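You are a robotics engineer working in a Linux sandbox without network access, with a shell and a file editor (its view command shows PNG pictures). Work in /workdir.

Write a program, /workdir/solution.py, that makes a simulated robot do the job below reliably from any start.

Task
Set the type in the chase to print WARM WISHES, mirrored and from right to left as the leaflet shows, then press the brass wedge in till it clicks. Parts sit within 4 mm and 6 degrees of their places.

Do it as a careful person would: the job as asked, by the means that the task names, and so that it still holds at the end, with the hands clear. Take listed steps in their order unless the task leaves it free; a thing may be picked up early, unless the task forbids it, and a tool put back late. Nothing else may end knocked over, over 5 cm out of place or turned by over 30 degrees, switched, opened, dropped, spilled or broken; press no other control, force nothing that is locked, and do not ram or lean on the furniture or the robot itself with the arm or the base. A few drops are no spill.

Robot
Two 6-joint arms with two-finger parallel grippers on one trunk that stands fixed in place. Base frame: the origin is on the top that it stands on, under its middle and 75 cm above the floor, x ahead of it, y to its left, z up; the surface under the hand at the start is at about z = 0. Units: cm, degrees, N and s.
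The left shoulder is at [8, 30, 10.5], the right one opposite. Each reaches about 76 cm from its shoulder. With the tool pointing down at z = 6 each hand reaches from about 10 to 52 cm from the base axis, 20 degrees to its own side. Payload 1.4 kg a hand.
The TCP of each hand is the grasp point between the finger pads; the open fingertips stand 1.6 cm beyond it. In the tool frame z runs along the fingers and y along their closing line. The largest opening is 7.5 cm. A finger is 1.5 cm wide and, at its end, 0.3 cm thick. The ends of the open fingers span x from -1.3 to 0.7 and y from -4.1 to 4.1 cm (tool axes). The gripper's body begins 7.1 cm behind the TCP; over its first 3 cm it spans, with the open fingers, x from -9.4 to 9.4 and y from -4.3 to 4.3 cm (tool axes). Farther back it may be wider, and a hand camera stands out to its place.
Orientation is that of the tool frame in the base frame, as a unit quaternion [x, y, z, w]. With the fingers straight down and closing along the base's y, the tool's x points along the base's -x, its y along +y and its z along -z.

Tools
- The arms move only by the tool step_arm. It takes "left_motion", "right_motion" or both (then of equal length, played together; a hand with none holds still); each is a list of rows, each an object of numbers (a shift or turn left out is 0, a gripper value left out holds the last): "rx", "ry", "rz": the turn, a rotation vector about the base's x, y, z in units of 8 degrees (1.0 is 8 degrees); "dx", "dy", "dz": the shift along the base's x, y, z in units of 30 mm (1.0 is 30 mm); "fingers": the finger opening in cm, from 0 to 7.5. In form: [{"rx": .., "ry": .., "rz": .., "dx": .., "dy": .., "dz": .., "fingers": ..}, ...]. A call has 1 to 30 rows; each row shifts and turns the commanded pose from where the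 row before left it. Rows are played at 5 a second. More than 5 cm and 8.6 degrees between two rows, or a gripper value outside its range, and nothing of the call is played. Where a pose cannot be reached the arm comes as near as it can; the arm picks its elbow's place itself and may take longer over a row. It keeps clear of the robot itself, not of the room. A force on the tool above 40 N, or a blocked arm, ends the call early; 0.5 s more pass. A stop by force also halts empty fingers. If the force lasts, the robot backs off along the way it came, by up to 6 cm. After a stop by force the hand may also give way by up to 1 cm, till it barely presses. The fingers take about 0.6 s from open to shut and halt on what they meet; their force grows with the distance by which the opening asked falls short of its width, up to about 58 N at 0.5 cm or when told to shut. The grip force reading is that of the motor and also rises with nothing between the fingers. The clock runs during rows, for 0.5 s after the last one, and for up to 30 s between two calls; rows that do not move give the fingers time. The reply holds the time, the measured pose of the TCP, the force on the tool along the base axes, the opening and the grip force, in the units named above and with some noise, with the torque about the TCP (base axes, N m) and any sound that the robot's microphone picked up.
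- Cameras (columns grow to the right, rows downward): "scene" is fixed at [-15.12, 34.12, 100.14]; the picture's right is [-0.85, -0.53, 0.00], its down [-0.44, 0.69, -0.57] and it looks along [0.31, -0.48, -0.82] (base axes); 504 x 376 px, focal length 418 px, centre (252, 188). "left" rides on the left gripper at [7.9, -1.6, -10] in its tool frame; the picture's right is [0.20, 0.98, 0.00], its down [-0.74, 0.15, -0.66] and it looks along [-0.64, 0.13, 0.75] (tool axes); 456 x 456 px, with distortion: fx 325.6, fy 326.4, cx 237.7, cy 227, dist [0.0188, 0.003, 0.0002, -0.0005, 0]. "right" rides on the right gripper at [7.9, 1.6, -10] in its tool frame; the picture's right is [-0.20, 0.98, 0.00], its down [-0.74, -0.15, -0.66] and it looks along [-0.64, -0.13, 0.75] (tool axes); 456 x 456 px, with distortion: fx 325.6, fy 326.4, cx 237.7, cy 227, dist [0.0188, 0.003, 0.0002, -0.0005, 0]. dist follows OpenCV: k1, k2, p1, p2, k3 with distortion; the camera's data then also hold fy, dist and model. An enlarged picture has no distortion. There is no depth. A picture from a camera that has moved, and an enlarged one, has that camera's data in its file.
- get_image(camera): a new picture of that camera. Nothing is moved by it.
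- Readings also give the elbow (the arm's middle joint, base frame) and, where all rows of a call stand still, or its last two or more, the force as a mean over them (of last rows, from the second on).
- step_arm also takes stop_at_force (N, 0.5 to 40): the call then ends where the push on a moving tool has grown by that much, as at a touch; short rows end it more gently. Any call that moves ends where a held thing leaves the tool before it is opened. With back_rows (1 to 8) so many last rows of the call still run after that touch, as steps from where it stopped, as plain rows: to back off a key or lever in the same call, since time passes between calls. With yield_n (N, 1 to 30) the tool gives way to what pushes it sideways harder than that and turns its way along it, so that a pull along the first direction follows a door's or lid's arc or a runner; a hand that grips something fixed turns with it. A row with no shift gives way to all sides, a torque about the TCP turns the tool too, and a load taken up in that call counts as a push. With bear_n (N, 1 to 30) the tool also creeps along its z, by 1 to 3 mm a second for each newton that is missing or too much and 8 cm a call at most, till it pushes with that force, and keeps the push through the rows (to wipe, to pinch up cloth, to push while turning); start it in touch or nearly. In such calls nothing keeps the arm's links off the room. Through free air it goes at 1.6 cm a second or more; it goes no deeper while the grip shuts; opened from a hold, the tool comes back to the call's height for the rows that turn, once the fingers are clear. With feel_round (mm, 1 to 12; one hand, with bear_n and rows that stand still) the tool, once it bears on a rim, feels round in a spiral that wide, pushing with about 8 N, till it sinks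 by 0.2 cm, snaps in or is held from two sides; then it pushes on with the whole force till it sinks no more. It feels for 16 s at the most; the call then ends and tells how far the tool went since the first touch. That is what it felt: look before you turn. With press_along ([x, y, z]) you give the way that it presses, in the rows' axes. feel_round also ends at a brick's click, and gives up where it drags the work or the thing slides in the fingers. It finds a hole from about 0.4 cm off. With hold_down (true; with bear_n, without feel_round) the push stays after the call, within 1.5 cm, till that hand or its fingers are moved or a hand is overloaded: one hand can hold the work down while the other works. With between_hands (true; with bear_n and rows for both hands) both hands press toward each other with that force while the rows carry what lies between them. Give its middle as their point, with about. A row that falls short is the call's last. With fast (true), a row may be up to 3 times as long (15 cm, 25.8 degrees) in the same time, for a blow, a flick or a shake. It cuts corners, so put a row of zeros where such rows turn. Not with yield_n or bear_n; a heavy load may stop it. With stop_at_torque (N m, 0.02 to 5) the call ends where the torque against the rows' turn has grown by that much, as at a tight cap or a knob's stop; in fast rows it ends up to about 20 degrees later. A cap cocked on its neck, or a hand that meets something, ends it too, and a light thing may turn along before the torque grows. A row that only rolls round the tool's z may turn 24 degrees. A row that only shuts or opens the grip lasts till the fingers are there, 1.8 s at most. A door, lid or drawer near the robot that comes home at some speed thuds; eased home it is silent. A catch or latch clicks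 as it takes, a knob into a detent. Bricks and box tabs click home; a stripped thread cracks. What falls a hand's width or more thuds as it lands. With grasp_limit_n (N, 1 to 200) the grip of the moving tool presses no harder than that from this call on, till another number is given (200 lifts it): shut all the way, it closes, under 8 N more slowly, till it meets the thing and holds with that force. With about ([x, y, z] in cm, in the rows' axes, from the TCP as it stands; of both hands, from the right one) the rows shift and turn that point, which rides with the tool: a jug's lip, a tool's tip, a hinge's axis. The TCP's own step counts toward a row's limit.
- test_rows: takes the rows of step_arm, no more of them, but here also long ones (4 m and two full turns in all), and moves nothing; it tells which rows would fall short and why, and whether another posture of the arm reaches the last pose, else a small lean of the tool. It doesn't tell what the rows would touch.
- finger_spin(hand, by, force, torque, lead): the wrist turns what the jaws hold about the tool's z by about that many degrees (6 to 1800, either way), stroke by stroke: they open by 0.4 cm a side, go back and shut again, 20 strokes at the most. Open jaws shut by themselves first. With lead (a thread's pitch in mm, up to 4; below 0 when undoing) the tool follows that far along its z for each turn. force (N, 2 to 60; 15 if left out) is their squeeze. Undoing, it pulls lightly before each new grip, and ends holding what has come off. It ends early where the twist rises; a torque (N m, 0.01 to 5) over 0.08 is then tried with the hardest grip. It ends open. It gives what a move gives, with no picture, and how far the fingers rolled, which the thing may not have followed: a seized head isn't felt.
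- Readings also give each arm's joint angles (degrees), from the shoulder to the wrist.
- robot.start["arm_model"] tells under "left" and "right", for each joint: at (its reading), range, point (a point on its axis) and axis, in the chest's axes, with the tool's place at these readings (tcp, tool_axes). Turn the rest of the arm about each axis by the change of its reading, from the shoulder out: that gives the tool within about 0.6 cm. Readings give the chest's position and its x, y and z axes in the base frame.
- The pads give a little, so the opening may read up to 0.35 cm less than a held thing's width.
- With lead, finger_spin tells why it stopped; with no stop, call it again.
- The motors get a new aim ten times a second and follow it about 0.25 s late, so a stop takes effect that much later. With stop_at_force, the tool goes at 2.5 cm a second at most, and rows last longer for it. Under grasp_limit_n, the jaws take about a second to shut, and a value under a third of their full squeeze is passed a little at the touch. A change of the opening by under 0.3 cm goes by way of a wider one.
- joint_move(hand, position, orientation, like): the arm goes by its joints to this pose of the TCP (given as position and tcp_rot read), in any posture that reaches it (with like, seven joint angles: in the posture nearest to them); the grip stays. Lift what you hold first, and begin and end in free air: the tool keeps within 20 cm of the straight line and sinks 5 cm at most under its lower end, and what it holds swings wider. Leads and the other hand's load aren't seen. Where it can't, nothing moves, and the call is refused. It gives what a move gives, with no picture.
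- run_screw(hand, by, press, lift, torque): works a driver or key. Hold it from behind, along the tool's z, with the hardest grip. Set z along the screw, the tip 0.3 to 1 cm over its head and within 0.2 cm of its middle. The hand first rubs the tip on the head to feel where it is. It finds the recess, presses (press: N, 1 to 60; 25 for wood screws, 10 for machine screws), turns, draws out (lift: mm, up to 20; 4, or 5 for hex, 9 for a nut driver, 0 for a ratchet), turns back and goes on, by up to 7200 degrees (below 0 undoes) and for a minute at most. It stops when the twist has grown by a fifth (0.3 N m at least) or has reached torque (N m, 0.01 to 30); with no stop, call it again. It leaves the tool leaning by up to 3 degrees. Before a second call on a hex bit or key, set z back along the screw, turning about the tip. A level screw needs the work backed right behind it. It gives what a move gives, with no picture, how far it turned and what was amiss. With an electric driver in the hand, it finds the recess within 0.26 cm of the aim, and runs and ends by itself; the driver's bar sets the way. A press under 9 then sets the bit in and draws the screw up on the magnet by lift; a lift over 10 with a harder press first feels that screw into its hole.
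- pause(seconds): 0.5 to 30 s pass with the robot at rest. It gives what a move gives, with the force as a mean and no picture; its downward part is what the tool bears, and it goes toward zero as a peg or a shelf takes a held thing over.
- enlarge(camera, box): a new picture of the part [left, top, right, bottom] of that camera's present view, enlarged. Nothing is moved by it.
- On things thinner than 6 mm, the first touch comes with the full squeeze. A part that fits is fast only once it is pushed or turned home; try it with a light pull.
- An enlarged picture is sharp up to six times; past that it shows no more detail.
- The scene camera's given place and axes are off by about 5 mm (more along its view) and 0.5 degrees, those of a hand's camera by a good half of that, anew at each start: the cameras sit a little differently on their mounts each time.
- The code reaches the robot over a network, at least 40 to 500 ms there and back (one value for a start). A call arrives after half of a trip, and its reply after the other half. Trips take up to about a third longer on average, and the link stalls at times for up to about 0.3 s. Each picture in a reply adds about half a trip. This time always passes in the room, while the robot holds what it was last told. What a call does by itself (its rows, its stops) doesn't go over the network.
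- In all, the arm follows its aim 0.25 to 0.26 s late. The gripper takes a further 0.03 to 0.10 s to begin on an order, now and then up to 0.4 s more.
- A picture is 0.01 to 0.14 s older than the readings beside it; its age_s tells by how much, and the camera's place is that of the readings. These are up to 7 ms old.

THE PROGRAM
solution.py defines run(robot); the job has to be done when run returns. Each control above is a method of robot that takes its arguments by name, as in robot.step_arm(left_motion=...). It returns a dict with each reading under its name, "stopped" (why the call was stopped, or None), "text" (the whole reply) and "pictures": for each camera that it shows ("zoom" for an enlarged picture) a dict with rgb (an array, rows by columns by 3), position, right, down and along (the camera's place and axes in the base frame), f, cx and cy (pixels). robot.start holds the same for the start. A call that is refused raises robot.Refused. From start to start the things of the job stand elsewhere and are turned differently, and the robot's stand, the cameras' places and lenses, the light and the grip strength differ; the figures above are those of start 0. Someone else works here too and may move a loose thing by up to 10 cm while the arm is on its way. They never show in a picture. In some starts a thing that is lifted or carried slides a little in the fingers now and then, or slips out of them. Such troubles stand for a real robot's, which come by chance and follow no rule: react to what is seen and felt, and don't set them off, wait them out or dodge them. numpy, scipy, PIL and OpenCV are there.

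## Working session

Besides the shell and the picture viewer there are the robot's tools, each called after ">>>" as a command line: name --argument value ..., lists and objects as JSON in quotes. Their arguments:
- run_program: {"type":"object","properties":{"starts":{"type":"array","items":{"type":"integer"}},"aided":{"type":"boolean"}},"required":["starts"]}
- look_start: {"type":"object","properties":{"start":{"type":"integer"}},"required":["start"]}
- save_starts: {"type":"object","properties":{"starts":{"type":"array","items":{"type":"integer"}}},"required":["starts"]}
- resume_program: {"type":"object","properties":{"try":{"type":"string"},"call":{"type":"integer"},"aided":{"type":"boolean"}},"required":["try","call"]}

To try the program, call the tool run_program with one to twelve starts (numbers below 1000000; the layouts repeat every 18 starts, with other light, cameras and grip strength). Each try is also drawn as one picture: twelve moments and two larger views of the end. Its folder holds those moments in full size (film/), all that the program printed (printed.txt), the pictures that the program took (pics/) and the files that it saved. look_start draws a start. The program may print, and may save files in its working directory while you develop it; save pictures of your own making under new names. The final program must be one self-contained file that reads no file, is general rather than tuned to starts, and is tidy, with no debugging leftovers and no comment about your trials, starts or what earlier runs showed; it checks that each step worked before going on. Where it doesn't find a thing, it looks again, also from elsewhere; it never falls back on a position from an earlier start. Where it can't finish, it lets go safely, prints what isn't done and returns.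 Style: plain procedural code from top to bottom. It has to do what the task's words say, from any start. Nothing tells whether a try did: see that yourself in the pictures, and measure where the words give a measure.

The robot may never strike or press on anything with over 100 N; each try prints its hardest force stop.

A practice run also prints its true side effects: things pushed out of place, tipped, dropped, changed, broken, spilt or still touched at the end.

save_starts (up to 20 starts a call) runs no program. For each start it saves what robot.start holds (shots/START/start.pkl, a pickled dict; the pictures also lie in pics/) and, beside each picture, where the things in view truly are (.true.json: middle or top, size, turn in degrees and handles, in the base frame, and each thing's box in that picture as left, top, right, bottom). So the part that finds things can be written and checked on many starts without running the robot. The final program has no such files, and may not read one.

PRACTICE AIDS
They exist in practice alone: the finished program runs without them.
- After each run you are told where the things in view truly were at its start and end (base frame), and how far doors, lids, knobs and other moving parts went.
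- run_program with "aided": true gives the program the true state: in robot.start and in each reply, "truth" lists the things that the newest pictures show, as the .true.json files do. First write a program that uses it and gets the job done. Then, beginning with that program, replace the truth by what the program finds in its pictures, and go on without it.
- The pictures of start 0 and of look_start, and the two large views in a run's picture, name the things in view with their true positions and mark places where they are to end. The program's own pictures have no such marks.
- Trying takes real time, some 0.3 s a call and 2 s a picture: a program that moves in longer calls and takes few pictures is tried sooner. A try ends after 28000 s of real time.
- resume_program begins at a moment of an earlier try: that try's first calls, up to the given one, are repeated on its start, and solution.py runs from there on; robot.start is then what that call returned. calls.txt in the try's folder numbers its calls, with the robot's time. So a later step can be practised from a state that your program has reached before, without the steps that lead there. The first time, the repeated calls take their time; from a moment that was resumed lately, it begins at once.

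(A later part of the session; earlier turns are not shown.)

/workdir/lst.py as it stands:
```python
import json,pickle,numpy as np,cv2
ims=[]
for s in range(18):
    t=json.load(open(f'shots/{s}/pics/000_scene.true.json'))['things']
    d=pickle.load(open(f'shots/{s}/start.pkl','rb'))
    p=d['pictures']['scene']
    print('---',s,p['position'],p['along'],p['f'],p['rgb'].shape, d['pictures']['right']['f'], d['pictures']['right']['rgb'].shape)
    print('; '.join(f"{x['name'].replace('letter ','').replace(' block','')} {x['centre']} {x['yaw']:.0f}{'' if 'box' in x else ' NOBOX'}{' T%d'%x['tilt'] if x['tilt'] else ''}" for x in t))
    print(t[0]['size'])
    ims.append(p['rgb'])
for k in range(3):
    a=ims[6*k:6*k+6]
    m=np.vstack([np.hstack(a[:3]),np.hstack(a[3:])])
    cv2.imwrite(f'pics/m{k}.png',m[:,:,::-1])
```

```bash
cd /workdir; ls -R runs/003_start3; cat runs/003_start3/calls.txt; head -60 runs/003_start3/printed.txt; cat > mont.py <<'E'
import sys,cv2,numpy as np
def mont(ims,cols,size=None):
    if size: ims=[cv2.resize(i,(size,int(i.shape[0]*size/i.shape[1])),interpolation=cv2.INTER_AREA if size<i.shape[1] else cv2.INTER_CUBIC) for i in ims]
    ims=[i if i.ndim==3 else cv2.cvtColor(i,cv2.COLOR_GRAY2BGR) for i in ims]
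    h=max(i.shape[0] for i in ims); w=max(i.shape[1] for i in ims)
    rows=(len(ims)+cols-1)//cols
    M=np.zeros((h*rows,w*cols,3),np.uint8)
    for k,i in enumerate(ims): M[k//cols*h:k//cols*h+i.shape[0],k%cols*w:k%cols*w+i.shape[1]]=i
    return M
if __name__=='__main__':
    out,cols=sys.argv[1],sys.argv[2]
    size=None
    if 'x' in cols: cols,size=cols.split('x'); size=int(size)
    cv2.imwrite(out,mont([cv2.imread(f) for f in sys.argv[3:]],int(cols),size))
E
cd runs/003_start3; python3 ../../mont.py ../../pics/a.png 2 $(find . -name 'l[1-4].png' | sort);  python3 ../../mont.py ../../pics/b.png 2 $(find . -name 'c[1-4].png' | sort)
```

```text
runs/003_start3:
c1.png
c2.png
c3.png
c4.png
c5.png
c6.png
c7.png
c8.png
c9.png
calls.txt
film
film.png
l1.png
l2.png
l3.png
l4.png
pics
printed.txt
solution.py

runs/003_start3/film:
00_0s.png
01_0s.png
02_0s.png
03_5s.png
04_5s.png
05_5s.png
06_5s.png
07_5s.png
08_5s.png
09_9s.png
10_9s.png
11_9s.png

runs/003_start3/pics:
000_left.json
000_left.png
000_right.json
000_right.png
000_scene.json
000_scene.png
002_zoom.json
002_zoom.png
003_zoom.json
003_zoom.png
004_zoom.json
004_zoom.png
005_zoom.json
005_zoom.png
006_zoom.json
006_zoom.png
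007_zoom.json
007_zoom.png
008_zoom.json
008_zoom.png
009_zoom.json
009_zoom.png
011_zoom.json
011_zoom.png
012_zoom.json
012_zoom.png
013_zoom.json
013_zoom.png
014_zoom.json
014_zoom.png
015_zoom.json
015_zoom.png
1 0.9 s step_arm
2 1.3 s enlarge
3 1.9 s enlarge
4 2.4 s enlarge
5 3.0 s enlarge
6 3.6 s enlarge
7 4.2 s enlarge
8 4.7 s enlarge
9 5.3 s enlarge
10 5.9 s enlarge
11 6.5 s enlarge
12 7.0 s enlarge
13 7.6 s enlarge
14 8.2 s enlarge
['Refused', 'start']
clock: 0.9
left_position: [39.84, 29.67, 11.03]
left_tcp_rot: [0.0, 1.0, -0.002, -0.011]
left_ft_force: [-0.6, 0.3, -0.1]
left_torque: [-0.02, 0.05, -0.03]
left_gripper_width: 7.54
left_grasp_force: 0.1
left_joint angles: [0.4, 25.9, 0.0, 76.3, 79.0, 89.8, 0.4]
left_elbow: [19.45, 30.0, 34.41]
right_position: [39.66, -32.23, 14.38]
right_tcp_rot: [-0.004, 1.0, 0.003, -0.016]
right_ft_force: [-3.0, 0.7, -2.4]
right_torque: [-0.01, -0.09, -0.06]
right_gripper_width: 7.5
right_grasp_force: 0.1
right_joint angles: [-3.4, 27.1, 0.0, 66.9, 87.8, 89.7, -3.9]
right_elbow: [19.9, -30.94, 34.1]
right hand out of reach, approached as far as the arm can: row 1 (row 1: joint 4 at its end (1 is at the shoulder); short by 0.6 cm and 0.0 degrees)
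right joints allow a turn about the tool's z of: [120.0, -120.0]
chest position: [0.01, -0.01, 10.49]
chest axes: [[1.0, 0.0, 0.0], [0.0, 1.0, 0.0], [0.0, 0.0, 1.0]]
dict_keys(['stopped', 'text', 'clock', 'left_position', 'left_tcp_rot', 'left_ft_force', 'left_torque', 'left_gripper_width', 'left_grasp_force', 'left_joint angles', 'left_elbow', 'right_position', 'right_tcp_rot', 'right_ft_force', 'right_torque', 'right_gripper_width', 'right_grasp_force', 'right_joint angles', 'right_elbow', 'right hand out of reach, approached as far as the arm can', "right joints allow a turn about the tool's z of", 'chest position', 'chest axes', 'truth', 'pictures']) dict_keys([])
l1 {'position': array([-27.61,  34.6 ,  80.7 ]), 'right': array([-0.6075, -0.7943,  0.    ]), 'down': array([-0.5718,  0.4373, -0.6941]), 'along': array([ 0.5514, -0.4217, -0.7198]), 'f': 1965.2, 'cx': 821.8, 'cy': 573.7, 'age_s': 0.048, 'rgb': (376, 504, 3)} None
3.88 times; it has an f, cx and cy of its own
l2 {'position': array([-27.61,  34.6 ,  80.7 ]), 'right': array([-0.6075, -0.7943,  0.    ]), 'down': array([-0.5718,  0.4373, -0.6941]), 'along': array([ 0.5514, -0.4217, -0.7198]), 'f': 1965.2, 'cx': 395.4, 'cy': 690.0, 'age_s': 0.053, 'rgb': (376, 504, 3)} None
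3.88 times; it has an f, cx and cy of its own
l3 {'position': array([-27.61,  34.6 ,  80.7 ]), 'right': array([-0.6075, -0.7943,  0.    ]), 'down': array([-0.5718,  0.4373, -0.6941]), 'along': array([ 0.5514, -0.4217, -0.7198]), 'f': 1965.2, 'cx': 705.5, 'cy': 302.4, 'age_s': 0.025, 'rgb': (376, 504, 3)} None
3.88 times; it has an f, cx and cy of its own
l4 {'position': array([-27.61,  34.6 ,  80.7 ]), 'right': array([-0.6075, -0.7943,  0.    ]), 'down': array([-0.5718,  0.4373, -0.6941]), 'along': array([ 0.5514, -0.4217, -0.7198]), 'f': 2118.0, 'cx': 343.9, 'cy': 493.0, 'age_s': 0.04, 'rgb': (376, 504, 3)} None
4.18 times; it has an f, cx and cy of its own
c1 {'position': array([-27.61,  34.6 ,  80.7 ]), 'right': array([-0.6075, -0.7943,  0.    ]), 'down': array([-0.5718,  0.4373, -0.6941]), 'along': array([ 0.5514, -0.4217, -0.7198]), 'f': 1825.1, 'cx': 187.2, 'cy': 144.8, 'age_s': 0.021, 'rgb': (376, 504, 3)} None
3.60 times; it has an f, cx and cy of its own
c2 {'position': array([-27.61,  34.6 ,  80.7 ]), 'right': array([-0.6075, -0.7943,  0.    ]), 'down': array([-0.5718,  0.4373, -0.6941]), 'along': array([ 0.5514, -0.4217, -0.7198]), 'f': 3812.5, 'cx': 643.0, 'cy': 285.8, 'age_s': 0.026, 'rgb': (376, 504, 3)} None
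7.52 times; it has an f, cx and cy of its own
c3 {'position': array([-27.61,  34.6 ,  80.7 ]), 'right': array([-0.6075, -0.7943,  0.    ]), 'down': array([-0.5718,  0.4373, -0.6941]), 'along': array([ 0.5514, -0.4217, -0.7198]), 'f': 3812.5, 'cx': 417.4, 'cy': -15.0, 'age_s': 0.041, 'rgb': (376, 504, 3)} None
7.52 times; it has an f, cx and cy of its own
c4 {'position': array([-27.61,  34.6 ,  80.7 ]), 'right': array([-0.6075, -0.7943,  0.    ]), 'down': array([-0.5718,  0.4373, -0.6941]), 'along': array([ 0.5514, -0.4217, -0.7198]), 'f': 3812.5, 'cx': -184.2, 'cy': 285.8, 'age_s': 0.046, 'rgb': (376, 504, 3)} None
7.52 times; it has an f, cx and cy of its own
c5 {'position': array([-27.61,  34.6 ,  80.7 ]), 'right': array([-0.6075, -0.7943,  0.    ]), 'down': array([-0.5718,  0.4373, -0.6941]), 'along': array([ 0.5514, -0.4217, -0.7198]), 'f': 8111.7, 'cx': 604.0, 'cy': 476.0, 'age_s': 0.028, 'rgb': (376, 504, 3)} None
16.00 times; it has an f, cx and cy of its own
c6 {'position': array([-27.61,  34.6 ,  80.7 ]), 'right': array([-0.6075, -0.7943,  0.    ]), 'down': array([-0.5718,  0.4373, -0.6941]), 'along': array([ 0.5514, -0.4217, -0.7198]), 'f': 507.0, 'cx': 252.0, 'cy': 188.0, 'age_s': 0.043, 'rgb': (376, 504, 3)} None
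1.00 times; it has an f, cx and cy of its own
c7 {'position': array([-27.61,  34.6 ,  80.7 ]), 'right': array([-0.6075, -0.7943,  0.    ]), 'down': array([-0.5718,  0.4373, -0.6941]), 'along': array([ 0.5514, -0.4217, -0.7198]), 'f': 507.0, 'cx': 252.0, 'cy': 188.0, 'age_s': 0.025, 'rgb': (376, 504, 3)} None
1.00 times; it has an f, cx and cy of its own
c8 {'position': array([ 32.07, -30.71,  24.64]), 'right': array([1.960e-01, 9.806e-01, 7.000e-04]), 'down': array([ 0.7591, -0.1522,  0.633 ]), 'along': array([ 0.6208, -0.1235, -0.7741]), 'f': 328.8, 'cx': 237.2, 'cy': 227.0, 'age_s': 0.037, 'rgb': (456, 456, 3)} None
1.01 times; it has an f, cx and cy of its own
c9 {'position': array([ 32.07, -30.71,  24.64]), 'right': array([1.960e-01, 9.806e-01, 7.000e-04]), 'down': array([ 0.7591, -0.1522,  0.633 ]), 'along': array([ 0.6208, -0.1235, -0.7741]), 'f': 1490.8, 'cx': 627.8, 'cy': 578.7, 'age_s': 0.043, 'rgb': (456, 456, 3)} None
4.58 times; it has an f, cx and cy of its own
```

View /workdir/pics/a.png

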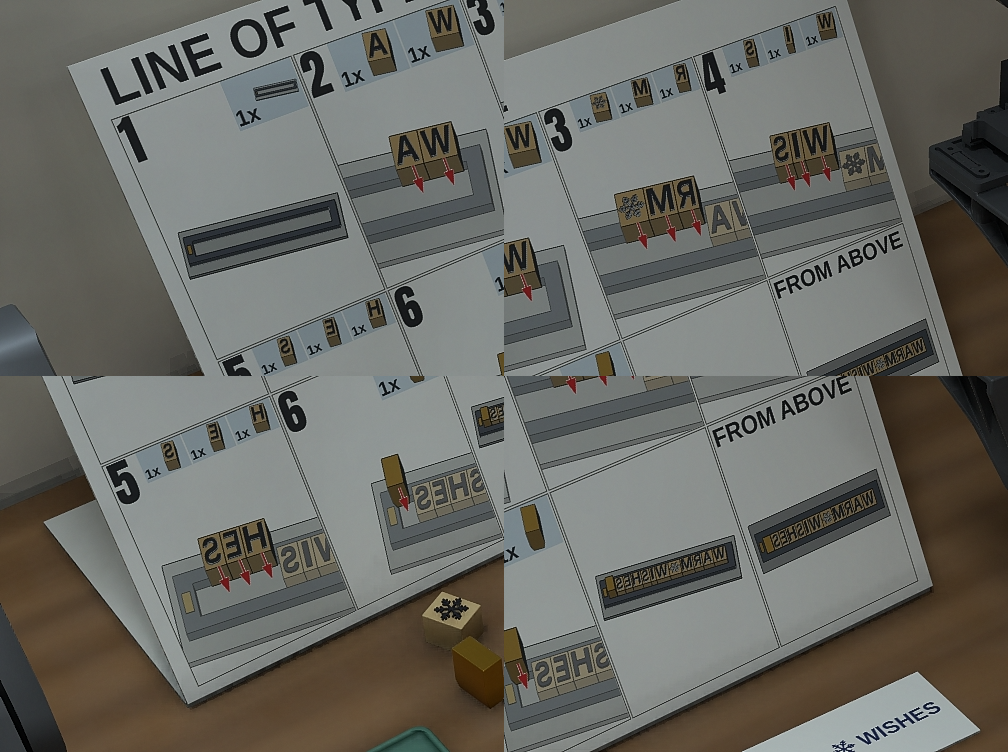

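View /workdir/pics/b.png

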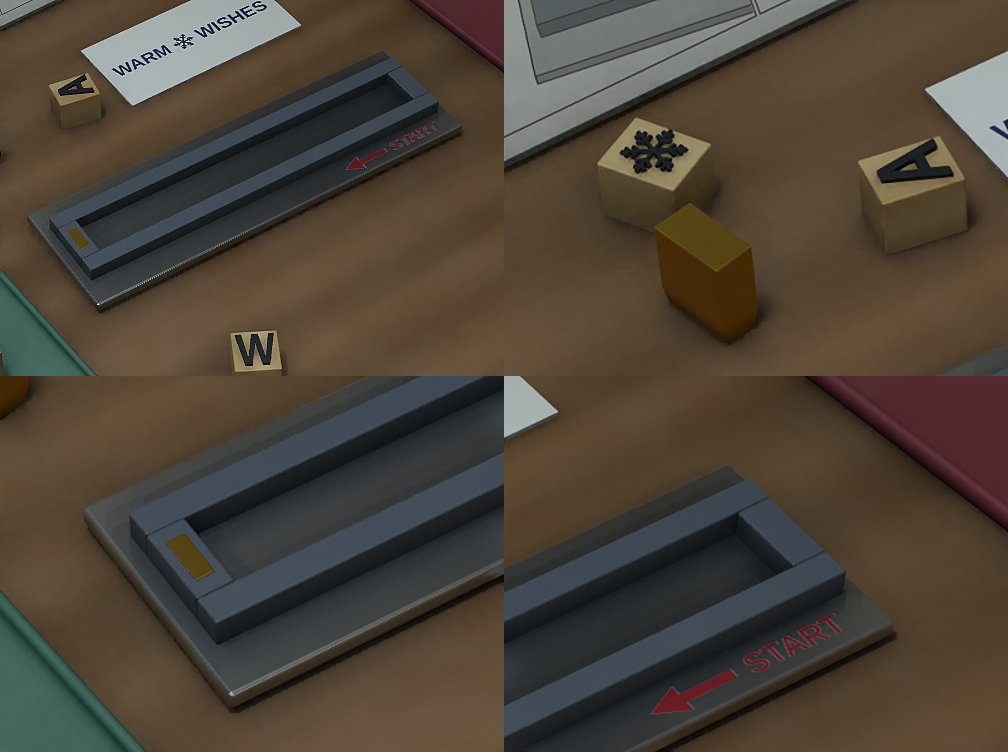

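View /workdir/runs/003_start3/film.png

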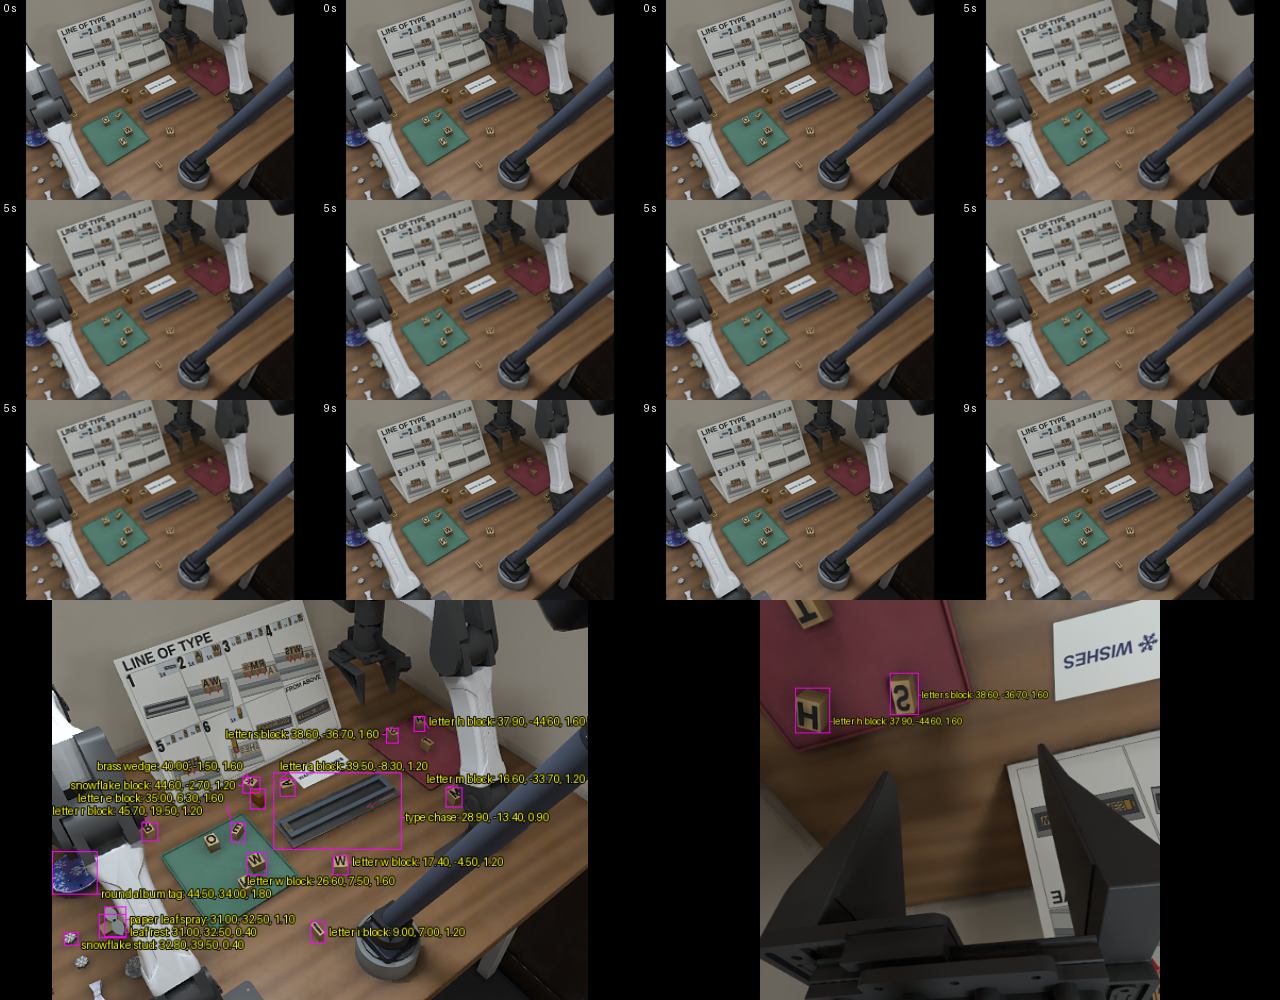

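```bash
cd /workdir
cat > solution.py <<'E'
import numpy as np, cv2, pickle
from scipy.spatial.transform import Rotation as Ro
np.set_printoptions(precision=2,suppress=True,linewidth=200)
def run(robot):
    def show(t,r):
        R=Ro.from_quat(r['right_tcp_rot'])*Ro.from_quat([0,1,0,0]).inv()
        print(t,r['clock'],r['right_position'],R.as_rotvec(degrees=True),r['right_joint angles'],r['right_ft_force'],r['stopped'])
    def st(t,rows,**k):
        r=robot.step_arm(right_motion=rows,**k); show(t,r); return r
    show('start',robot.start)
    for i in range(3): st('zero',[{'dx':0}])
    st('mv',[{'dx':-1,'dy':1.3,'dz':-0.3}]*4)
    show('pause',robot.pause(seconds=1))
    for i in range(2): st('zero',[{'dx':0}])
    for ax in ['dx','dy','dz']:
        for i in range(6): st(ax+'+1mm',[{ax:1/30}])
        for i in range(8): st(ax+'-1mm',[{ax:-1/30}])
    for ax in ['rx','ry','rz']:
        for i in range(5): st(ax+'+1deg',[{ax:1/8}])
        for i in range(5): st(ax+'-1deg',[{ax:-1/8}])
    r=robot.get_image(camera='right'); print(r.keys(), r['text'])
    print(r['truth'])
    r=robot.test_rows(right_motion=[{'dx':-5,'dy':-5,'dz':-2}]); print(r)
    r=robot.joint_move(hand='right',position=[28,-14,7],orientation=[0,1,0,0]); show('jm',r); print(r['text'])
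    r=robot.get_image(camera='right')
E
```

```text
(no output)
```

>>> run_program --starts '[3]'

```text
start 3: the program crashed; ended at 89 s after 80 calls; force stops 0; side effects: none; picture: runs/004_start3/film.png
truly, at the start (base frame, cm): type chase middle [28.9, -13.4, 0.9], turned -95.0 degrees; letter w block middle [26.6, 7.5, 1.6], turned -96.0 degrees; letter a block middle [39.5, -8.3, 1.2], turned -13.0 degrees; letter r block middle [45.7, 19.5, 1.2], turned 89.0 degrees; letter m block middle [16.6, -33.7, 1.2], turned -96.0 degrees; snowflake block middle [44.6, -2.7, 1.2], turned -64.0 degrees; letter w block middle [17.4, -4.5, 1.2], turned -123.0 degrees; letter i block middle [9.0, 7.0, 1.2], turned 88.0 degrees; letter s block middle [38.6, -36.7, 1.6], turned -102.0 degrees; letter h block middle [37.9, -44.6, 1.6], turned 57.0 degrees; letter e block middle [35.0, 6.3, 1.6], turned 30.0 degrees; brass wedge middle [40.0, -1.5, 1.6], turned -80.0 degrees; round album tag middle [44.5, 34.0, 1.8], turned -86.0 degrees; paper leaf spray middle [31.0, 32.5, 1.1], turned -90.0 degrees; leaf rest middle [31.0, 32.5, 0.4], turned -90.0 degrees; snowflake stud middle [32.8, 39.5, 0.4], turned -90.0 degrees
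truly, at the end (base frame, cm): type chase middle [28.9, -13.4, 0.9], turned -95.0 degrees; letter w block middle [26.6, 7.5, 1.6], turned -96.0 degrees; letter a block middle [39.5, -8.3, 1.2], turned -13.0 degrees; letter r block middle [45.7, 19.5, 1.2], turned 89.0 degrees; letter m block middle [16.6, -33.7, 1.2], turned -96.0 degrees; snowflake block middle [44.6, -2.7, 1.2], turned -64.0 degrees; letter w block middle [17.4, -4.5, 1.2], turned -123.0 degrees; letter i block middle [9.0, 7.0, 1.2], turned 88.0 degrees; letter s block middle [38.6, -36.7, 1.6], turned -102.0 degrees; letter h block middle [37.9, -44.6, 1.6], turned 57.0 degrees; letter e block middle [35.0, 6.3, 1.6], turned 30.0 degrees; brass wedge middle [40.0, -1.5, 1.6], turned -80.0 degrees; round album tag middle [44.5, 34.0, 1.8], turned -86.0 degrees; paper leaf spray middle [31.0, 32.5, 1.1], turned -90.0 degrees; leaf rest middle [31.0, 32.5, 0.4], turned -90.0 degrees; printed proof card middle [40.5, -18.0, 0.1], turned -93.0 degrees
g 69.5 [27.42, -14.29, 7.93] [0.11 5.04 0.46] [30.0, 11.5, 0.0, 103.4, 69.4, 87.5, 29.5] [-5.2, -2.5, -0.6] None
ry+1deg 70.7 [27.51, -14.29, 7.91] [0.11 5.73 0.34] [29.7, 12.3, 0.0, 102.6, 70.0, 87.0, 29.2] [-2.4, -1.0, -0.6] None
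ry+1deg 71.7 [27.55, -14.28, 7.88] [0.23 6.65 0.23] [29.4, 13.0, 0.0, 102.1, 70.5, 86.6, 28.9] [-1.0, -0.9, 0.1] None
ry-1deg 72.8 [27.62, -14.23, 7.9] [0.46 6.19 0.46] [29.4, 12.8, 0.0, 102.2, 70.2, 86.6, 28.8] [4.1, 3.1, 1.7] None
ry-1deg 73.9 [27.56, -14.27, 7.98] [0.46 5.73 0.57] [29.6, 12.2, 0.0, 102.6, 69.9, 86.8, 28.9] [2.5, 1.6, 1.4] None
ry-1deg 75.0 [27.57, -14.28, 8.04] [0.46 4.7  0.46] [29.8, 11.3, 0.0, 103.4, 69.2, 87.3, 29.2] [4.9, 1.4, 1.0] None
ry-1deg 76.1 [27.54, -14.22, 7.98] [0.46 3.67 0.46] [30.2, 10.6, 0.0, 104.1, 68.2, 87.8, 29.6] [-1.1, -1.7, -1.1] None
ry-1deg 77.2 [27.54, -14.23, 7.95] [0.23 2.41 0.57] [30.6, 9.7, 0.0, 105.0, 67.3, 88.5, 30.0] [5.4, 2.4, 1.7] None
rz+1deg 78.2 [27.56, -14.39, 7.93] [0.23 2.41 1.15] [30.4, 9.6, 0.0, 105.1, 67.3, 88.5, 29.2] [4.2, 4.3, 1.6] None
rz+1deg 79.3 [27.51, -14.39, 7.93] [0.23 2.52 1.95] [30.6, 9.6, 0.0, 105.1, 67.3, 88.6, 28.5] [0.2, 0.2, -0.3] None
rz+1deg 80.4 [27.62, -14.41, 7.99] [0.34 2.29 2.87] [30.5, 9.6, 0.0, 104.9, 67.4, 88.6, 27.5] [4.1, 2.3, 2.5] None
rz+1deg 81.5 [27.54, -14.44, 7.99] [0.23 2.41 4.01] [30.7, 9.8, 0.0, 104.8, 67.5, 88.6, 26.7] [-1.3, -1.8, -0.1] None
rz+1deg 82.6 [27.46, -14.37, 8.0] [0.34 2.41 5.04] [31.0, 9.7, 0.0, 104.8, 67.5, 88.6, 25.9] [-1.8, -0.5, -1.0] None
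rz-1deg 83.7 [27.48, -14.36, 8.0] [0.34 2.41 4.7 ] [31.0, 9.7, 0.0, 104.8, 67.5, 88.6, 26.3] [-1.0, -1.0, 0.2] None
rz-1deg 84.8 [27.5, -14.33, 8.0] [0.23 2.41 3.9 ] [30.9, 9.7, 0.0, 104.8, 67.5, 88.6, 27.0] [-0.6, -0.2, -0.1] None
rz-1deg 85.8 [27.56, -14.31, 8.04] [0.23 2.29 2.75] [30.7, 9.7, 0.0, 104.8, 67.4, 88.6, 28.0] [3.7, 3.7, 0.8] None
rz-1deg 87.0 [27.54, -14.21, 8.01] [0.23 2.41 1.95] [30.8, 9.7, 0.0, 104.8, 67.5, 88.6, 28.8] [-1.5, -1.3, -0.3] None
rz-1deg 88.0 [27.57, -14.22, 8.0] [0.23 2.41 0.8 ] [30.6, 9.7, 0.0, 104.8, 67.4, 88.6, 29.8] [1.4, 0.9, 1.0] None
dict_keys(['stopped', 'text', 'taken', 'pictures']) taken
Traceback (most recent call last):
  File "solution.py", line 22, in run
    print(r['truth'])
          ~^^^^^^^^^
KeyError: 'truth'
```

```bash
cd /workdir; head -64 runs/004_start3/printed.txt
```

```text
start 0.0 [39.76, -29.69, 11.76] [0.34 2.18 0.57] [0.4, 26.7, 0.0, 73.5, 81.9, 89.7, -0.2] [0.4, -0.2, 0.8] None
zero 0.9 [39.76, -29.66, 11.75] [0.34 2.18 0.57] [0.4, 26.8, 0.0, 73.5, 81.9, 89.7, -0.2] [0.2, 0.1, 0.4] None
zero 2.0 [39.76, -29.66, 11.75] [0.34 2.18 0.57] [0.4, 26.8, 0.0, 73.5, 81.9, 89.7, -0.2] [0.3, 0.5, -0.5] None
zero 3.1 [39.76, -29.67, 11.75] [0.34 2.18 0.57] [0.4, 26.8, 0.0, 73.5, 81.9, 89.7, -0.2] [-0.2, 0.5, 0.7] None
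mv 4.8 [27.97, -14.07, 8.11] [0.11 2.29 0.57] [30.6, 10.5, 0.0, 103.6, 67.8, 88.7, 29.9] [4.3, 0.7, 0.3] None
pause 6.7 [27.92, -14.06, 8.1] [0.11 2.41 0.69] [30.6, 10.5, 0.0, 103.6, 67.9, 88.7, 29.9] [1.0, 1.8, 0.0] None
zero 7.8 [27.92, -14.06, 8.1] [0.11 2.41 0.69] [30.6, 10.5, 0.0, 103.6, 67.9, 88.7, 29.9] [1.1, 1.1, 0.2] None
zero 8.9 [27.92, -14.06, 8.1] [0.11 2.41 0.69] [30.6, 10.5, 0.0, 103.6, 67.9, 88.7, 29.9] [2.0, 0.6, -0.1] None
dx+1mm 10.0 [27.93, -14.09, 8.1] [0.11 2.41 0.69] [30.6, 10.5, 0.0, 103.6, 67.9, 88.7, 29.9] [1.6, 0.6, -0.1] None
dx+1mm 11.1 [27.96, -14.12, 8.1] [0.11 2.41 0.57] [30.5, 10.6, 0.0, 103.6, 67.9, 88.7, 29.9] [-0.7, -0.1, -0.9] None
dx+1mm 12.2 [27.95, -14.12, 8.1] [0.11 2.41 0.57] [30.5, 10.6, 0.0, 103.6, 67.9, 88.7, 29.9] [-0.4, -0.4, -0.5] None
dx+1mm 13.2 [28.04, -14.12, 8.16] [0.11 2.29 0.46] [30.3, 10.6, 0.0, 103.4, 67.9, 88.7, 29.8] [-2.2, -1.4, -0.9] None
dx+1mm 14.3 [28.12, -14.12, 8.14] [0.23 2.18 0.46] [30.3, 10.7, 0.0, 103.3, 67.9, 88.7, 29.8] [-0.9, 0.0, 0.6] None
dx+1mm 15.4 [28.33, -14.08, 8.25] [0.23 2.06 0.46] [30.2, 10.8, 0.0, 102.8, 68.0, 88.7, 29.7] [-2.0, -1.3, -0.5] None
dx-1mm 16.5 [28.32, -14.04, 8.23] [0.23 2.06 0.57] [30.3, 10.8, 0.0, 102.9, 67.9, 88.7, 29.7] [2.9, 2.6, 1.8] None
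dx-1mm 17.6 [28.28, -14.04, 8.22] [0.34 2.06 0.57] [30.3, 10.8, 0.0, 102.9, 68.0, 88.7, 29.7] [0.6, -0.2, 1.0] None
dx-1mm 18.7 [28.17, -14.03, 8.15] [0.23 2.18 0.57] [30.4, 10.8, 0.0, 103.1, 68.0, 88.7, 29.8] [1.2, 0.6, 0.0] None
dx-1mm 20.0 [28.05, -14.07, 8.15] [0.23 2.29 0.57] [30.4, 10.6, 0.0, 103.3, 68.0, 88.7, 29.8] [2.1, 1.4, 0.2] None
dx-1mm 21.1 [27.92, -14.1, 8.07] [0.11 2.41 0.57] [30.5, 10.5, 0.0, 103.8, 67.8, 88.7, 29.9] [1.7, 0.6, 0.7] None
dx-1mm 22.2 [27.86, -14.11, 8.1] [0.11 2.41 0.57] [30.6, 10.3, 0.0, 103.9, 67.8, 88.7, 30.0] [1.4, 0.8, 0.3] None
dx-1mm 23.3 [27.86, -14.11, 8.1] [0.11 2.41 0.57] [30.6, 10.3, 0.0, 103.9, 67.8, 88.7, 30.0] [1.6, 0.5, 0.2] None
dx-1mm 24.4 [27.68, -14.11, 8.12] [0.23 2.29 0.57] [30.7, 9.9, 0.0, 104.2, 67.7, 88.7, 30.1] [4.6, 1.5, 1.2] None
dy+1mm 25.5 [27.63, -14.14, 8.08] [0.11 2.41 0.57] [30.7, 9.9, 0.0, 104.3, 67.8, 88.7, 30.1] [1.6, 0.8, 0.3] None
dy+1mm 26.6 [27.58, -14.05, 8.09] [0.11 2.41 0.57] [30.9, 9.9, 0.0, 104.3, 67.8, 88.7, 30.3] [1.6, 0.3, -0.4] None
dy+1mm 27.6 [27.49, -13.9, 8.09] [0.11 2.41 0.57] [31.2, 10.0, 0.0, 104.3, 67.8, 88.7, 30.6] [0.3, -0.4, -0.7] None
dy+1mm 28.7 [27.47, -13.86, 8.09] [0.11 2.41 0.57] [31.3, 10.0, 0.0, 104.3, 67.8, 88.7, 30.6] [0.0, 0.2, -0.3] None
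dy+1mm 29.8 [27.47, -13.82, 8.09] [0.11 2.41 0.57] [31.4, 10.0, 0.0, 104.3, 67.8, 88.7, 30.7] [-0.5, -0.7, 0.8] None
dy+1mm 30.9 [27.46, -13.66, 8.17] [0.23 2.18 0.57] [31.7, 10.0, 0.0, 104.1, 67.8, 88.7, 31.0] [-0.2, -1.4, -1.4] None
dy-1mm 32.0 [27.49, -13.68, 8.17] [0.23 2.18 0.57] [31.6, 10.0, 0.0, 104.1, 67.8, 88.7, 31.0] [-0.1, -0.3, -1.1] None
dy-1mm 33.1 [27.56, -13.78, 8.17] [0.23 2.29 0.46] [31.3, 10.0, 0.0, 104.1, 67.8, 88.7, 30.9] [-2.2, 0.7, -1.1] None
dy-1mm 34.2 [27.51, -13.77, 8.14] [0.11 2.29 0.46] [31.4, 9.9, 0.0, 104.2, 67.7, 88.7, 30.9] [2.5, 0.7, 0.8] None
dy-1mm 35.3 [27.51, -13.86, 8.08] [0.11 2.29 0.46] [31.3, 9.9, 0.0, 104.3, 67.7, 88.7, 30.8] [1.6, 1.4, 0.7] None
dy-1mm 36.4 [27.53, -13.93, 8.13] [0.11 2.29 0.46] [31.1, 9.8, 0.0, 104.3, 67.8, 88.7, 30.6] [0.5, 1.7, 0.3] None
dy-1mm 37.6 [27.39, -14.07, 8.06] [0.   2.52 0.46] [31.0, 9.6, 0.0, 104.8, 67.7, 88.7, 30.5] [-4.4, -1.7, -2.7] None
dy-1mm 38.7 [27.43, -14.12, 8.07] [0.11 2.41 0.46] [30.9, 9.6, 0.0, 104.8, 67.7, 88.7, 30.4] [-2.8, 0.4, -0.7] None
dy-1mm 39.8 [27.44, -14.15, 8.07] [0.11 2.41 0.46] [30.9, 9.6, 0.0, 104.8, 67.7, 88.7, 30.4] [0.2, 0.2, -0.8] None
dz+1mm 40.9 [27.45, -14.21, 8.1] [0.11 2.41 0.46] [30.8, 9.5, 0.0, 104.8, 67.7, 88.7, 30.2] [-1.6, -0.8, -1.3] None
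dz+1mm 42.0 [27.49, -14.29, 8.11] [0.11 2.41 0.46] [30.6, 9.5, 0.0, 104.8, 67.7, 88.7, 30.1] [-0.1, 0.3, -0.8] None
dz+1mm 43.1 [27.44, -14.3, 8.16] [0.11 2.41 0.46] [30.7, 9.4, 0.0, 104.8, 67.9, 88.7, 30.1] [-2.5, -1.5, -1.8] None
dz+1mm 44.2 [27.42, -14.26, 8.27] [0.11 2.41 0.57] [30.7, 9.4, 0.0, 104.5, 68.1, 88.7, 30.1] [0.4, -0.1, -1.9] None
dz+1mm 45.3 [27.45, -14.27, 8.44] [0.11 2.41 0.57] [30.7, 9.2, 0.0, 104.3, 68.4, 88.7, 30.1] [-1.4, -1.6, -2.2] None
dz+1mm 46.4 [27.52, -14.27, 8.59] [0.23 2.29 0.57] [30.6, 9.2, 0.0, 104.0, 68.7, 88.7, 30.1] [1.4, 1.2, -1.2] None
dz-1mm 47.4 [27.52, -14.25, 8.58] [0.23 2.18 0.57] [30.6, 9.2, 0.0, 104.0, 68.6, 88.7, 30.1] [-0.5, 0.5, 0.2] None
dz-1mm 48.5 [27.54, -14.24, 8.57] [0.23 2.18 0.57] [30.7, 9.2, 0.0, 104.0, 68.6, 88.7, 30.1] [0.3, 0.9, 0.6] None
dz-1mm 49.6 [27.49, -14.29, 8.46] [0.23 2.29 0.46] [30.6, 9.2, 0.0, 104.3, 68.4, 88.7, 30.1] [0.4, 1.2, 0.8] None
dz-1mm 50.7 [27.48, -14.29, 8.46] [0.23 2.29 0.46] [30.6, 9.2, 0.0, 104.3, 68.4, 88.7, 30.1] [0.4, 0.5, 0.4] None
dz-1mm 51.8 [27.55, -14.15, 8.37] [0.23 2.06 0.69] [30.8, 9.3, 0.0, 104.4, 68.0, 88.7, 30.1] [1.1, 0.1, 2.4] None
dz-1mm 52.9 [27.51, -14.26, 8.24] [0.23 2.06 0.57] [30.6, 9.2, 0.0, 104.7, 67.8, 88.7, 30.0] [0.4, 1.4, 0.2] None
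dz-1mm 54.0 [27.46, -14.32, 8.09] [0.11 2.29 0.57] [30.6, 9.2, 0.0, 105.1, 67.5, 88.7, 29.9] [-2.2, -1.9, -1.1] None
dz-1mm 55.1 [27.55, -14.38, 8.08] [0.23 2.06 0.46] [30.4, 9.2, 0.0, 105.1, 67.3, 88.7, 29.9] [3.2, 2.4, 2.0] None
rx+1deg 56.2 [27.53, -14.33, 7.97] [0.92 2.41 0.57] [30.2, 9.2, 0.0, 105.4, 67.0, 88.0, 29.6] [-1.4, -0.8, 0.0] None
rx+1deg 57.3 [27.59, -14.31, 7.88] [1.95 2.29 0.46] [29.6, 8.8, 0.0, 106.1, 66.1, 87.2, 29.1] [3.4, 2.5, 0.7] None
rx+1deg 58.4 [27.58, -14.33, 7.93] [2.98 2.18 0.46] [29.1, 8.2, 0.0, 106.6, 65.6, 86.3, 28.7] [2.3, 2.7, 1.0] None
rx+1deg 59.7 [27.64, -14.34, 7.9] [4.13 2.29 0.57] [28.6, 8.0, 0.0, 107.0, 65.0, 85.4, 27.9] [0.9, 1.5, 2.3] None
rx+1deg 60.8 [27.61, -14.35, 7.85] [4.81 2.29 0.69] [28.3, 7.7, 0.0, 107.6, 64.5, 84.8, 27.6] [1.1, 0.9, 0.6] None
rx-1deg 61.9 [27.51, -14.28, 7.87] [4.36 2.29 0.8 ] [28.6, 7.7, 0.0, 107.5, 64.7, 85.1, 27.9] [-4.2, -3.3, -1.7] None
rx-1deg 63.0 [27.46, -14.35, 7.92] [3.55 2.06 0.8 ] [29.1, 7.7, 0.0, 107.3, 65.2, 85.9, 28.2] [-3.2, -2.5, -1.7] None
rx-1deg 64.1 [27.57, -14.34, 7.92] [2.87 2.18 0.69] [29.3, 8.3, 0.0, 106.5, 65.7, 86.4, 28.5] [0.1, 0.4, 0.6] None
rx-1deg 65.2 [27.44, -14.31, 7.92] [1.83 2.06 0.34] [29.9, 8.4, 0.0, 106.5, 66.0, 87.5, 29.5] [-1.5, -1.2, -0.8] None
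rx-1deg 66.3 [27.47, -14.27, 7.92] [0.57 2.18 0.46] [30.5, 9.2, 0.0, 105.5, 66.9, 88.4, 30.0] [-2.7, -2.5, -0.8] None
ry+1deg 67.4 [27.49, -14.28, 7.9] [0.23 3.09 0.34] [30.4, 10.1, 0.0, 104.7, 67.8, 88.2, 29.9] [-0.7, -1.1, -0.5] None
ry+1deg 68.5 [27.5, -14.27, 7.88] [0.46 3.9  0.34] [30.1, 10.7, 0.0, 104.2, 68.3, 87.7, 29.6] [-2.0, -0.1, 0.2] None
ry+1deg 69.5 [27.42, -14.29, 7.93] [0.11 5.04 0.46] [30.0, 11.5, 0.0, 103.4, 69.4, 87.5, 29.5] [-5.2, -2.5, -0.6] None
ry+1deg 70.7 [27.51, -14.29, 7.91] [0.11 5.73 0.34] [29.7, 12.3, 0.0, 102.6, 70.0, 87.0, 29.2] [-2.4, -1.0, -0.6] None
```

```bash
cd /workdir
cat > kin.py <<'E'
import numpy as np, cv2, pickle
from scipy.spatial.transform import Rotation as Ro
np.set_printoptions(precision=2,suppress=True,linewidth=200)
J=[0,1,3,4,5,6]
def T_(R=np.eye(3),p=(0,0,0)):
    T=np.eye(4);T[:3,:3]=R;T[:3,3]=p;return T
def rot(ax,deg): return Ro.from_rotvec(np.array(ax,float)*np.radians(deg)).as_matrix()
def fk(start,hand,q):
    m=start['arm_model'][hand]; T=T_(p=start['chest position'])
    for k,j in enumerate(J):
        a=np.array(m['axis'][j]);a/=np.linalg.norm(a);p=np.array(m['point'][j])
        R=rot(a,q[k]-m['at'][j]); T=T@T_(R,p-R@p)
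    return T@T_(np.array(m['tool_axes']).T,m['tcp'])
def ik(start,hand,T,q0=None):
    m=start['arm_model'][hand]
    q=np.array(m['at'])[J] if q0 is None else np.array(q0,float)
    def e(q):
        F=fk(start,hand,q); return np.r_[T[:3,3]-F[:3,3],Ro.from_matrix(T[:3,:3]@F[:3,:3].T).as_rotvec()*20]
    for i in range(40):
        r=e(q)
        if np.abs(r).max()<1e-3: break
        Jm=np.array([(r-e(q+d*0.01))/0.01 for d in np.eye(6)]).T
        d=np.linalg.solve(Jm.T@Jm+1e-4*np.eye(6),Jm.T@r); q=q+d*min(1,20/np.abs(d).max())
    rg=np.array(m['range'])[J]
    return q,np.abs(r).max()<0.01 and (q>rg[:,0]).all() and (q<rg[:,1]).all()
def pose(r,h): return T_(Ro.from_quat(r[h+'_tcp_rot']).as_matrix(),r[h+'_position'])
def down(p,yaw=0,pitch=0,roll=0):
    return T_(rot([0,0,1],yaw)@rot([0,1,0],180-pitch)@rot([1,0,0],roll),p)
def camT(p): return T_(np.array([p['right'],p['down'],p['along']]).T,p['position'])
def proj(p,P,T=None):
    T=camT(p) if T is None else T
    c=(np.asarray(P,float)-T[:3,3])@T[:3,:3]; x=c[...,:2]/c[...,2:]
    if 'dist' in p:
        r2=(x**2).sum(-1,keepdims=True); x=x*(1+p['dist'][0]*r2+p['dist'][1]*r2*r2)
    return x*[p['f'],p.get('fy',p['f'])]+[p['cx'],p['cy']]
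class Dev:
    def __init__(s,robot): s.r=robot; s.last=robot.start; s.log=[]
    def go(s,h,T,fingers=None,it=1,**k):
        for i in range(it):
            C=pose(s.last,h); d=T[:3,3]-C[:3,3]; w=Ro.from_matrix(T[:3,:3]@C[:3,:3].T).as_rotvec(degrees=True)
            n=int(max(np.linalg.norm(d)/3,np.linalg.norm(w)/7))+1
            row=dict(zip(['dx','dy','dz','rx','ry','rz'],map(float,np.r_[d/3/n,w/8/n])))
            if fingers is not None: row['fingers']=fingers
            s.last=s.r.step_arm(**{h+'_motion':[row]*n},**k)
            if s.last['stopped'] or 'reach' in s.last['text']: print(s.last['stopped'],[l for l in s.last['text'].split('\n') if 'reach' in l])
        return s.last
    def pic(s,cam,box=None,tag=''):
        r=s.r.get_image(camera=cam) if box is None else s.r.enlarge(camera=cam,box=[int(b) for b in box])
        p=r['pictures'][cam if box is None else 'zoom']
        s.log.append(dict(tag=tag,cam=cam,pic=p,read={k:v for k,v in s.last.items() if k!='pictures'},truth=r.get('truth')))
        return p
    def save(s): pickle.dump(dict(start=s.r.start,log=s.log),open('log.pkl','wb'))
E
cat > prog.py <<'E'
def run(robot):
    D=Dev(robot); h='right'
    tr={t['name']:t for t in robot.start['truth']['things']} if isinstance(robot.start['truth'],dict) else {t['name']:t for t in robot.start['truth']}
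    c=np.array(tr['type chase']['centre']); yaw=tr['type chase']['yaw']
    ex=rot([0,0,1],yaw)[:,0]
    for s,z,y,pt in [(0,10,yaw+90,0),(8,6,yaw+90,0),(-8,6,yaw+90,0),(-8,6,yaw+135,0),(-8,5,yaw+180,0),(-4,10,yaw+180,0),(0,5,yaw+180,0),(8,5,yaw+180,0),(8,5,yaw+135,0),(8,5,yaw+45,0),(8,5,yaw,0),(-2,12,yaw+90,-20),(0,15,yaw+90,-40)]:
        p=c+ex*s; p[2]=z
        if pt: p[0]-=5
        T=down(p,y,pt)
        q,ok=ik(robot.start,h,T); print(s,z,y,q,ok)
        if not ok: continue
        D.go(h,T,it=2)
        D.pic(h,[0,0,456,456]); D.pic(h,[140,40,340,240])
    D.go(h,down([28,-14,10]),fingers=2.6); D.pic(h,[0,0,456,456]); D.pic(h,[160,80,320,240])
    D.go(h,down([28,-14,10]),fingers=0); D.pic(h,[0,0,456,456]); D.pic(h,[160,80,320,240])
    D.go('left',down([30,12,10],-90),it=2); D.pic('left',[0,0,456,456])
    D.go('left',down([30,12,12],-90,30),it=2); D.pic('left',[0,0,456,456])
    D.pic('scene')
    D.save()
E
cat kin.py prog.py > solution.py
```

```text
(no output)
```

>>> run_program --starts '[3]' --aided true

```text
start 3: the program ran to its end; ended at 69 s after 61 calls; force stops 0; side effects: none; picture: runs/005_start3/film.png
truly, at the start (base frame, cm): type chase middle [28.9, -13.4, 0.9], turned -95.0 degrees; letter w block middle [26.6, 7.5, 1.6], turned -96.0 degrees; letter a block middle [39.5, -8.3, 1.2], turned -13.0 degrees; letter r block middle [45.7, 19.5, 1.2], turned 89.0 degrees; letter m block middle [16.6, -33.7, 1.2], turned -96.0 degrees; snowflake block middle [44.6, -2.7, 1.2], turned -64.0 degrees; letter w block middle [17.4, -4.5, 1.2], turned -123.0 degrees; letter i block middle [9.0, 7.0, 1.2], turned 88.0 degrees; letter s block middle [38.6, -36.7, 1.6], turned -102.0 degrees; letter h block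 middle [37.9, -44.6, 1.6], turned 57.0 degrees; letter e block middle [35.0, 6.3, 1.6], turned 30.0 degrees; brass wedge middle [40.0, -1.5, 1.6], turned -80.0 degrees; round album tag middle [44.5, 34.0, 1.8], turned -86.0 degrees; paper leaf spray middle [31.0, 32.5, 1.1], turned -90.0 degrees; leaf rest middle [31.0, 32.5, 0.4], turned -90.0 degrees; snowflake stud middle [32.8, 39.5, 0.4], turned -90.0 degrees
truly, at the end (base frame, cm): type chase middle [28.9, -13.4, 0.9], turned -95.0 degrees; letter w block middle [26.6, 7.5, 1.6], turned -96.0 degrees; letter a block middle [39.5, -8.3, 1.2], turned -13.0 degrees; letter r block middle [45.7, 19.5, 1.2], turned 89.0 degrees; letter m block middle [16.6, -33.7, 1.2], turned -96.0 degrees; snowflake block middle [44.6, -2.7, 1.2], turned -64.0 degrees; letter w block middle [17.4, -4.5, 1.2], turned -123.0 degrees; letter i block middle [9.0, 7.0, 1.2], turned 88.0 degrees; letter s block middle [38.6, -36.7, 1.6], turned -102.0 degrees; letter h block middle [37.9, -44.6, 1.6], turned 57.0 degrees; letter e block middle [35.0, 6.3, 1.6], turned 30.0 degrees; letter s block middle [23.8, -53.1, 1.2], turned -65.0 degrees; brass wedge middle [40.0, -1.5, 1.6], turned -80.0 degrees; letter o block middle [35.5, 11.5, 1.6], turned -96.0 degrees; green type tray middle [29.5, 11.5, 0.4], turned -90.0 degrees; letter n block middle [23.5, 11.5, 1.6], turned -94.0 degrees
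0 10 -5.0 [30.76 10.11 99.24 70.65 90.   35.76] True
8 6 -5.0 [ 17.27   3.36 116.09  60.55  90.    22.27] True
-8 6 -5.0 [40.87 22.79 91.96 65.25 90.   45.87] True
-8 6 40.0 [45.48 26.   87.34 66.66 90.    5.48] True
-8 5 85.0 [ 50.39  24.57  91.74  63.7   90.   -34.61] True
-4 10 85.0 [ 46.6   15.89  92.1   72.01  90.   -38.4 ] True
0 5 85.0 [ 42.05  11.4  109.3   59.31  90.   -42.95] True
8 5 85.0 [ 29.98   0.22 121.71  58.07  89.99 -55.02] True
8 5 40.0 [ 24.17   4.41 117.33  58.26  90.   -15.83] True
8 5 -50.0 [ 11.91  -0.85 122.77  58.08  90.    61.91] True
8 5 -95.0 [ 11.06  -8.33 129.6   58.74  90.   106.06] True
-2 12 -5.0 [32.52 17.57 91.72 86.81 77.98 35.81] True
0 15 -5.0 [ 25.76  28.67  81.34 105.78  70.81  24.51] False
```

```bash
cd /workdir; cat > ex.py <<'E'
import pickle,sys,cv2
from mont import mont
def load(run):
    import glob
    return pickle.load(open(glob.glob(f'/workdir/runs/{run}*/log.pkl')[0],'rb'))
if __name__=='__main__':
    L=load(sys.argv[1])['log']; idx=eval(sys.argv[2])
    ims=[L[i]['pic']['rgb'][:,:,::-1].copy() for i in idx if i<len(L)]
    for i,m in zip(idx,ims): cv2.putText(m,str(i),(3,14),0,0.5,(0,255,255),1)
    cv2.imwrite('pics/a.png',mont(ims,int(sys.argv[3]),int(sys.argv[4]) if len(sys.argv)>4 else None))
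E
python3 ex.py 005 "[0,2,4,6,8,12,14,20,24,26,28,29]" 4 400
```

```text
(no output)
```

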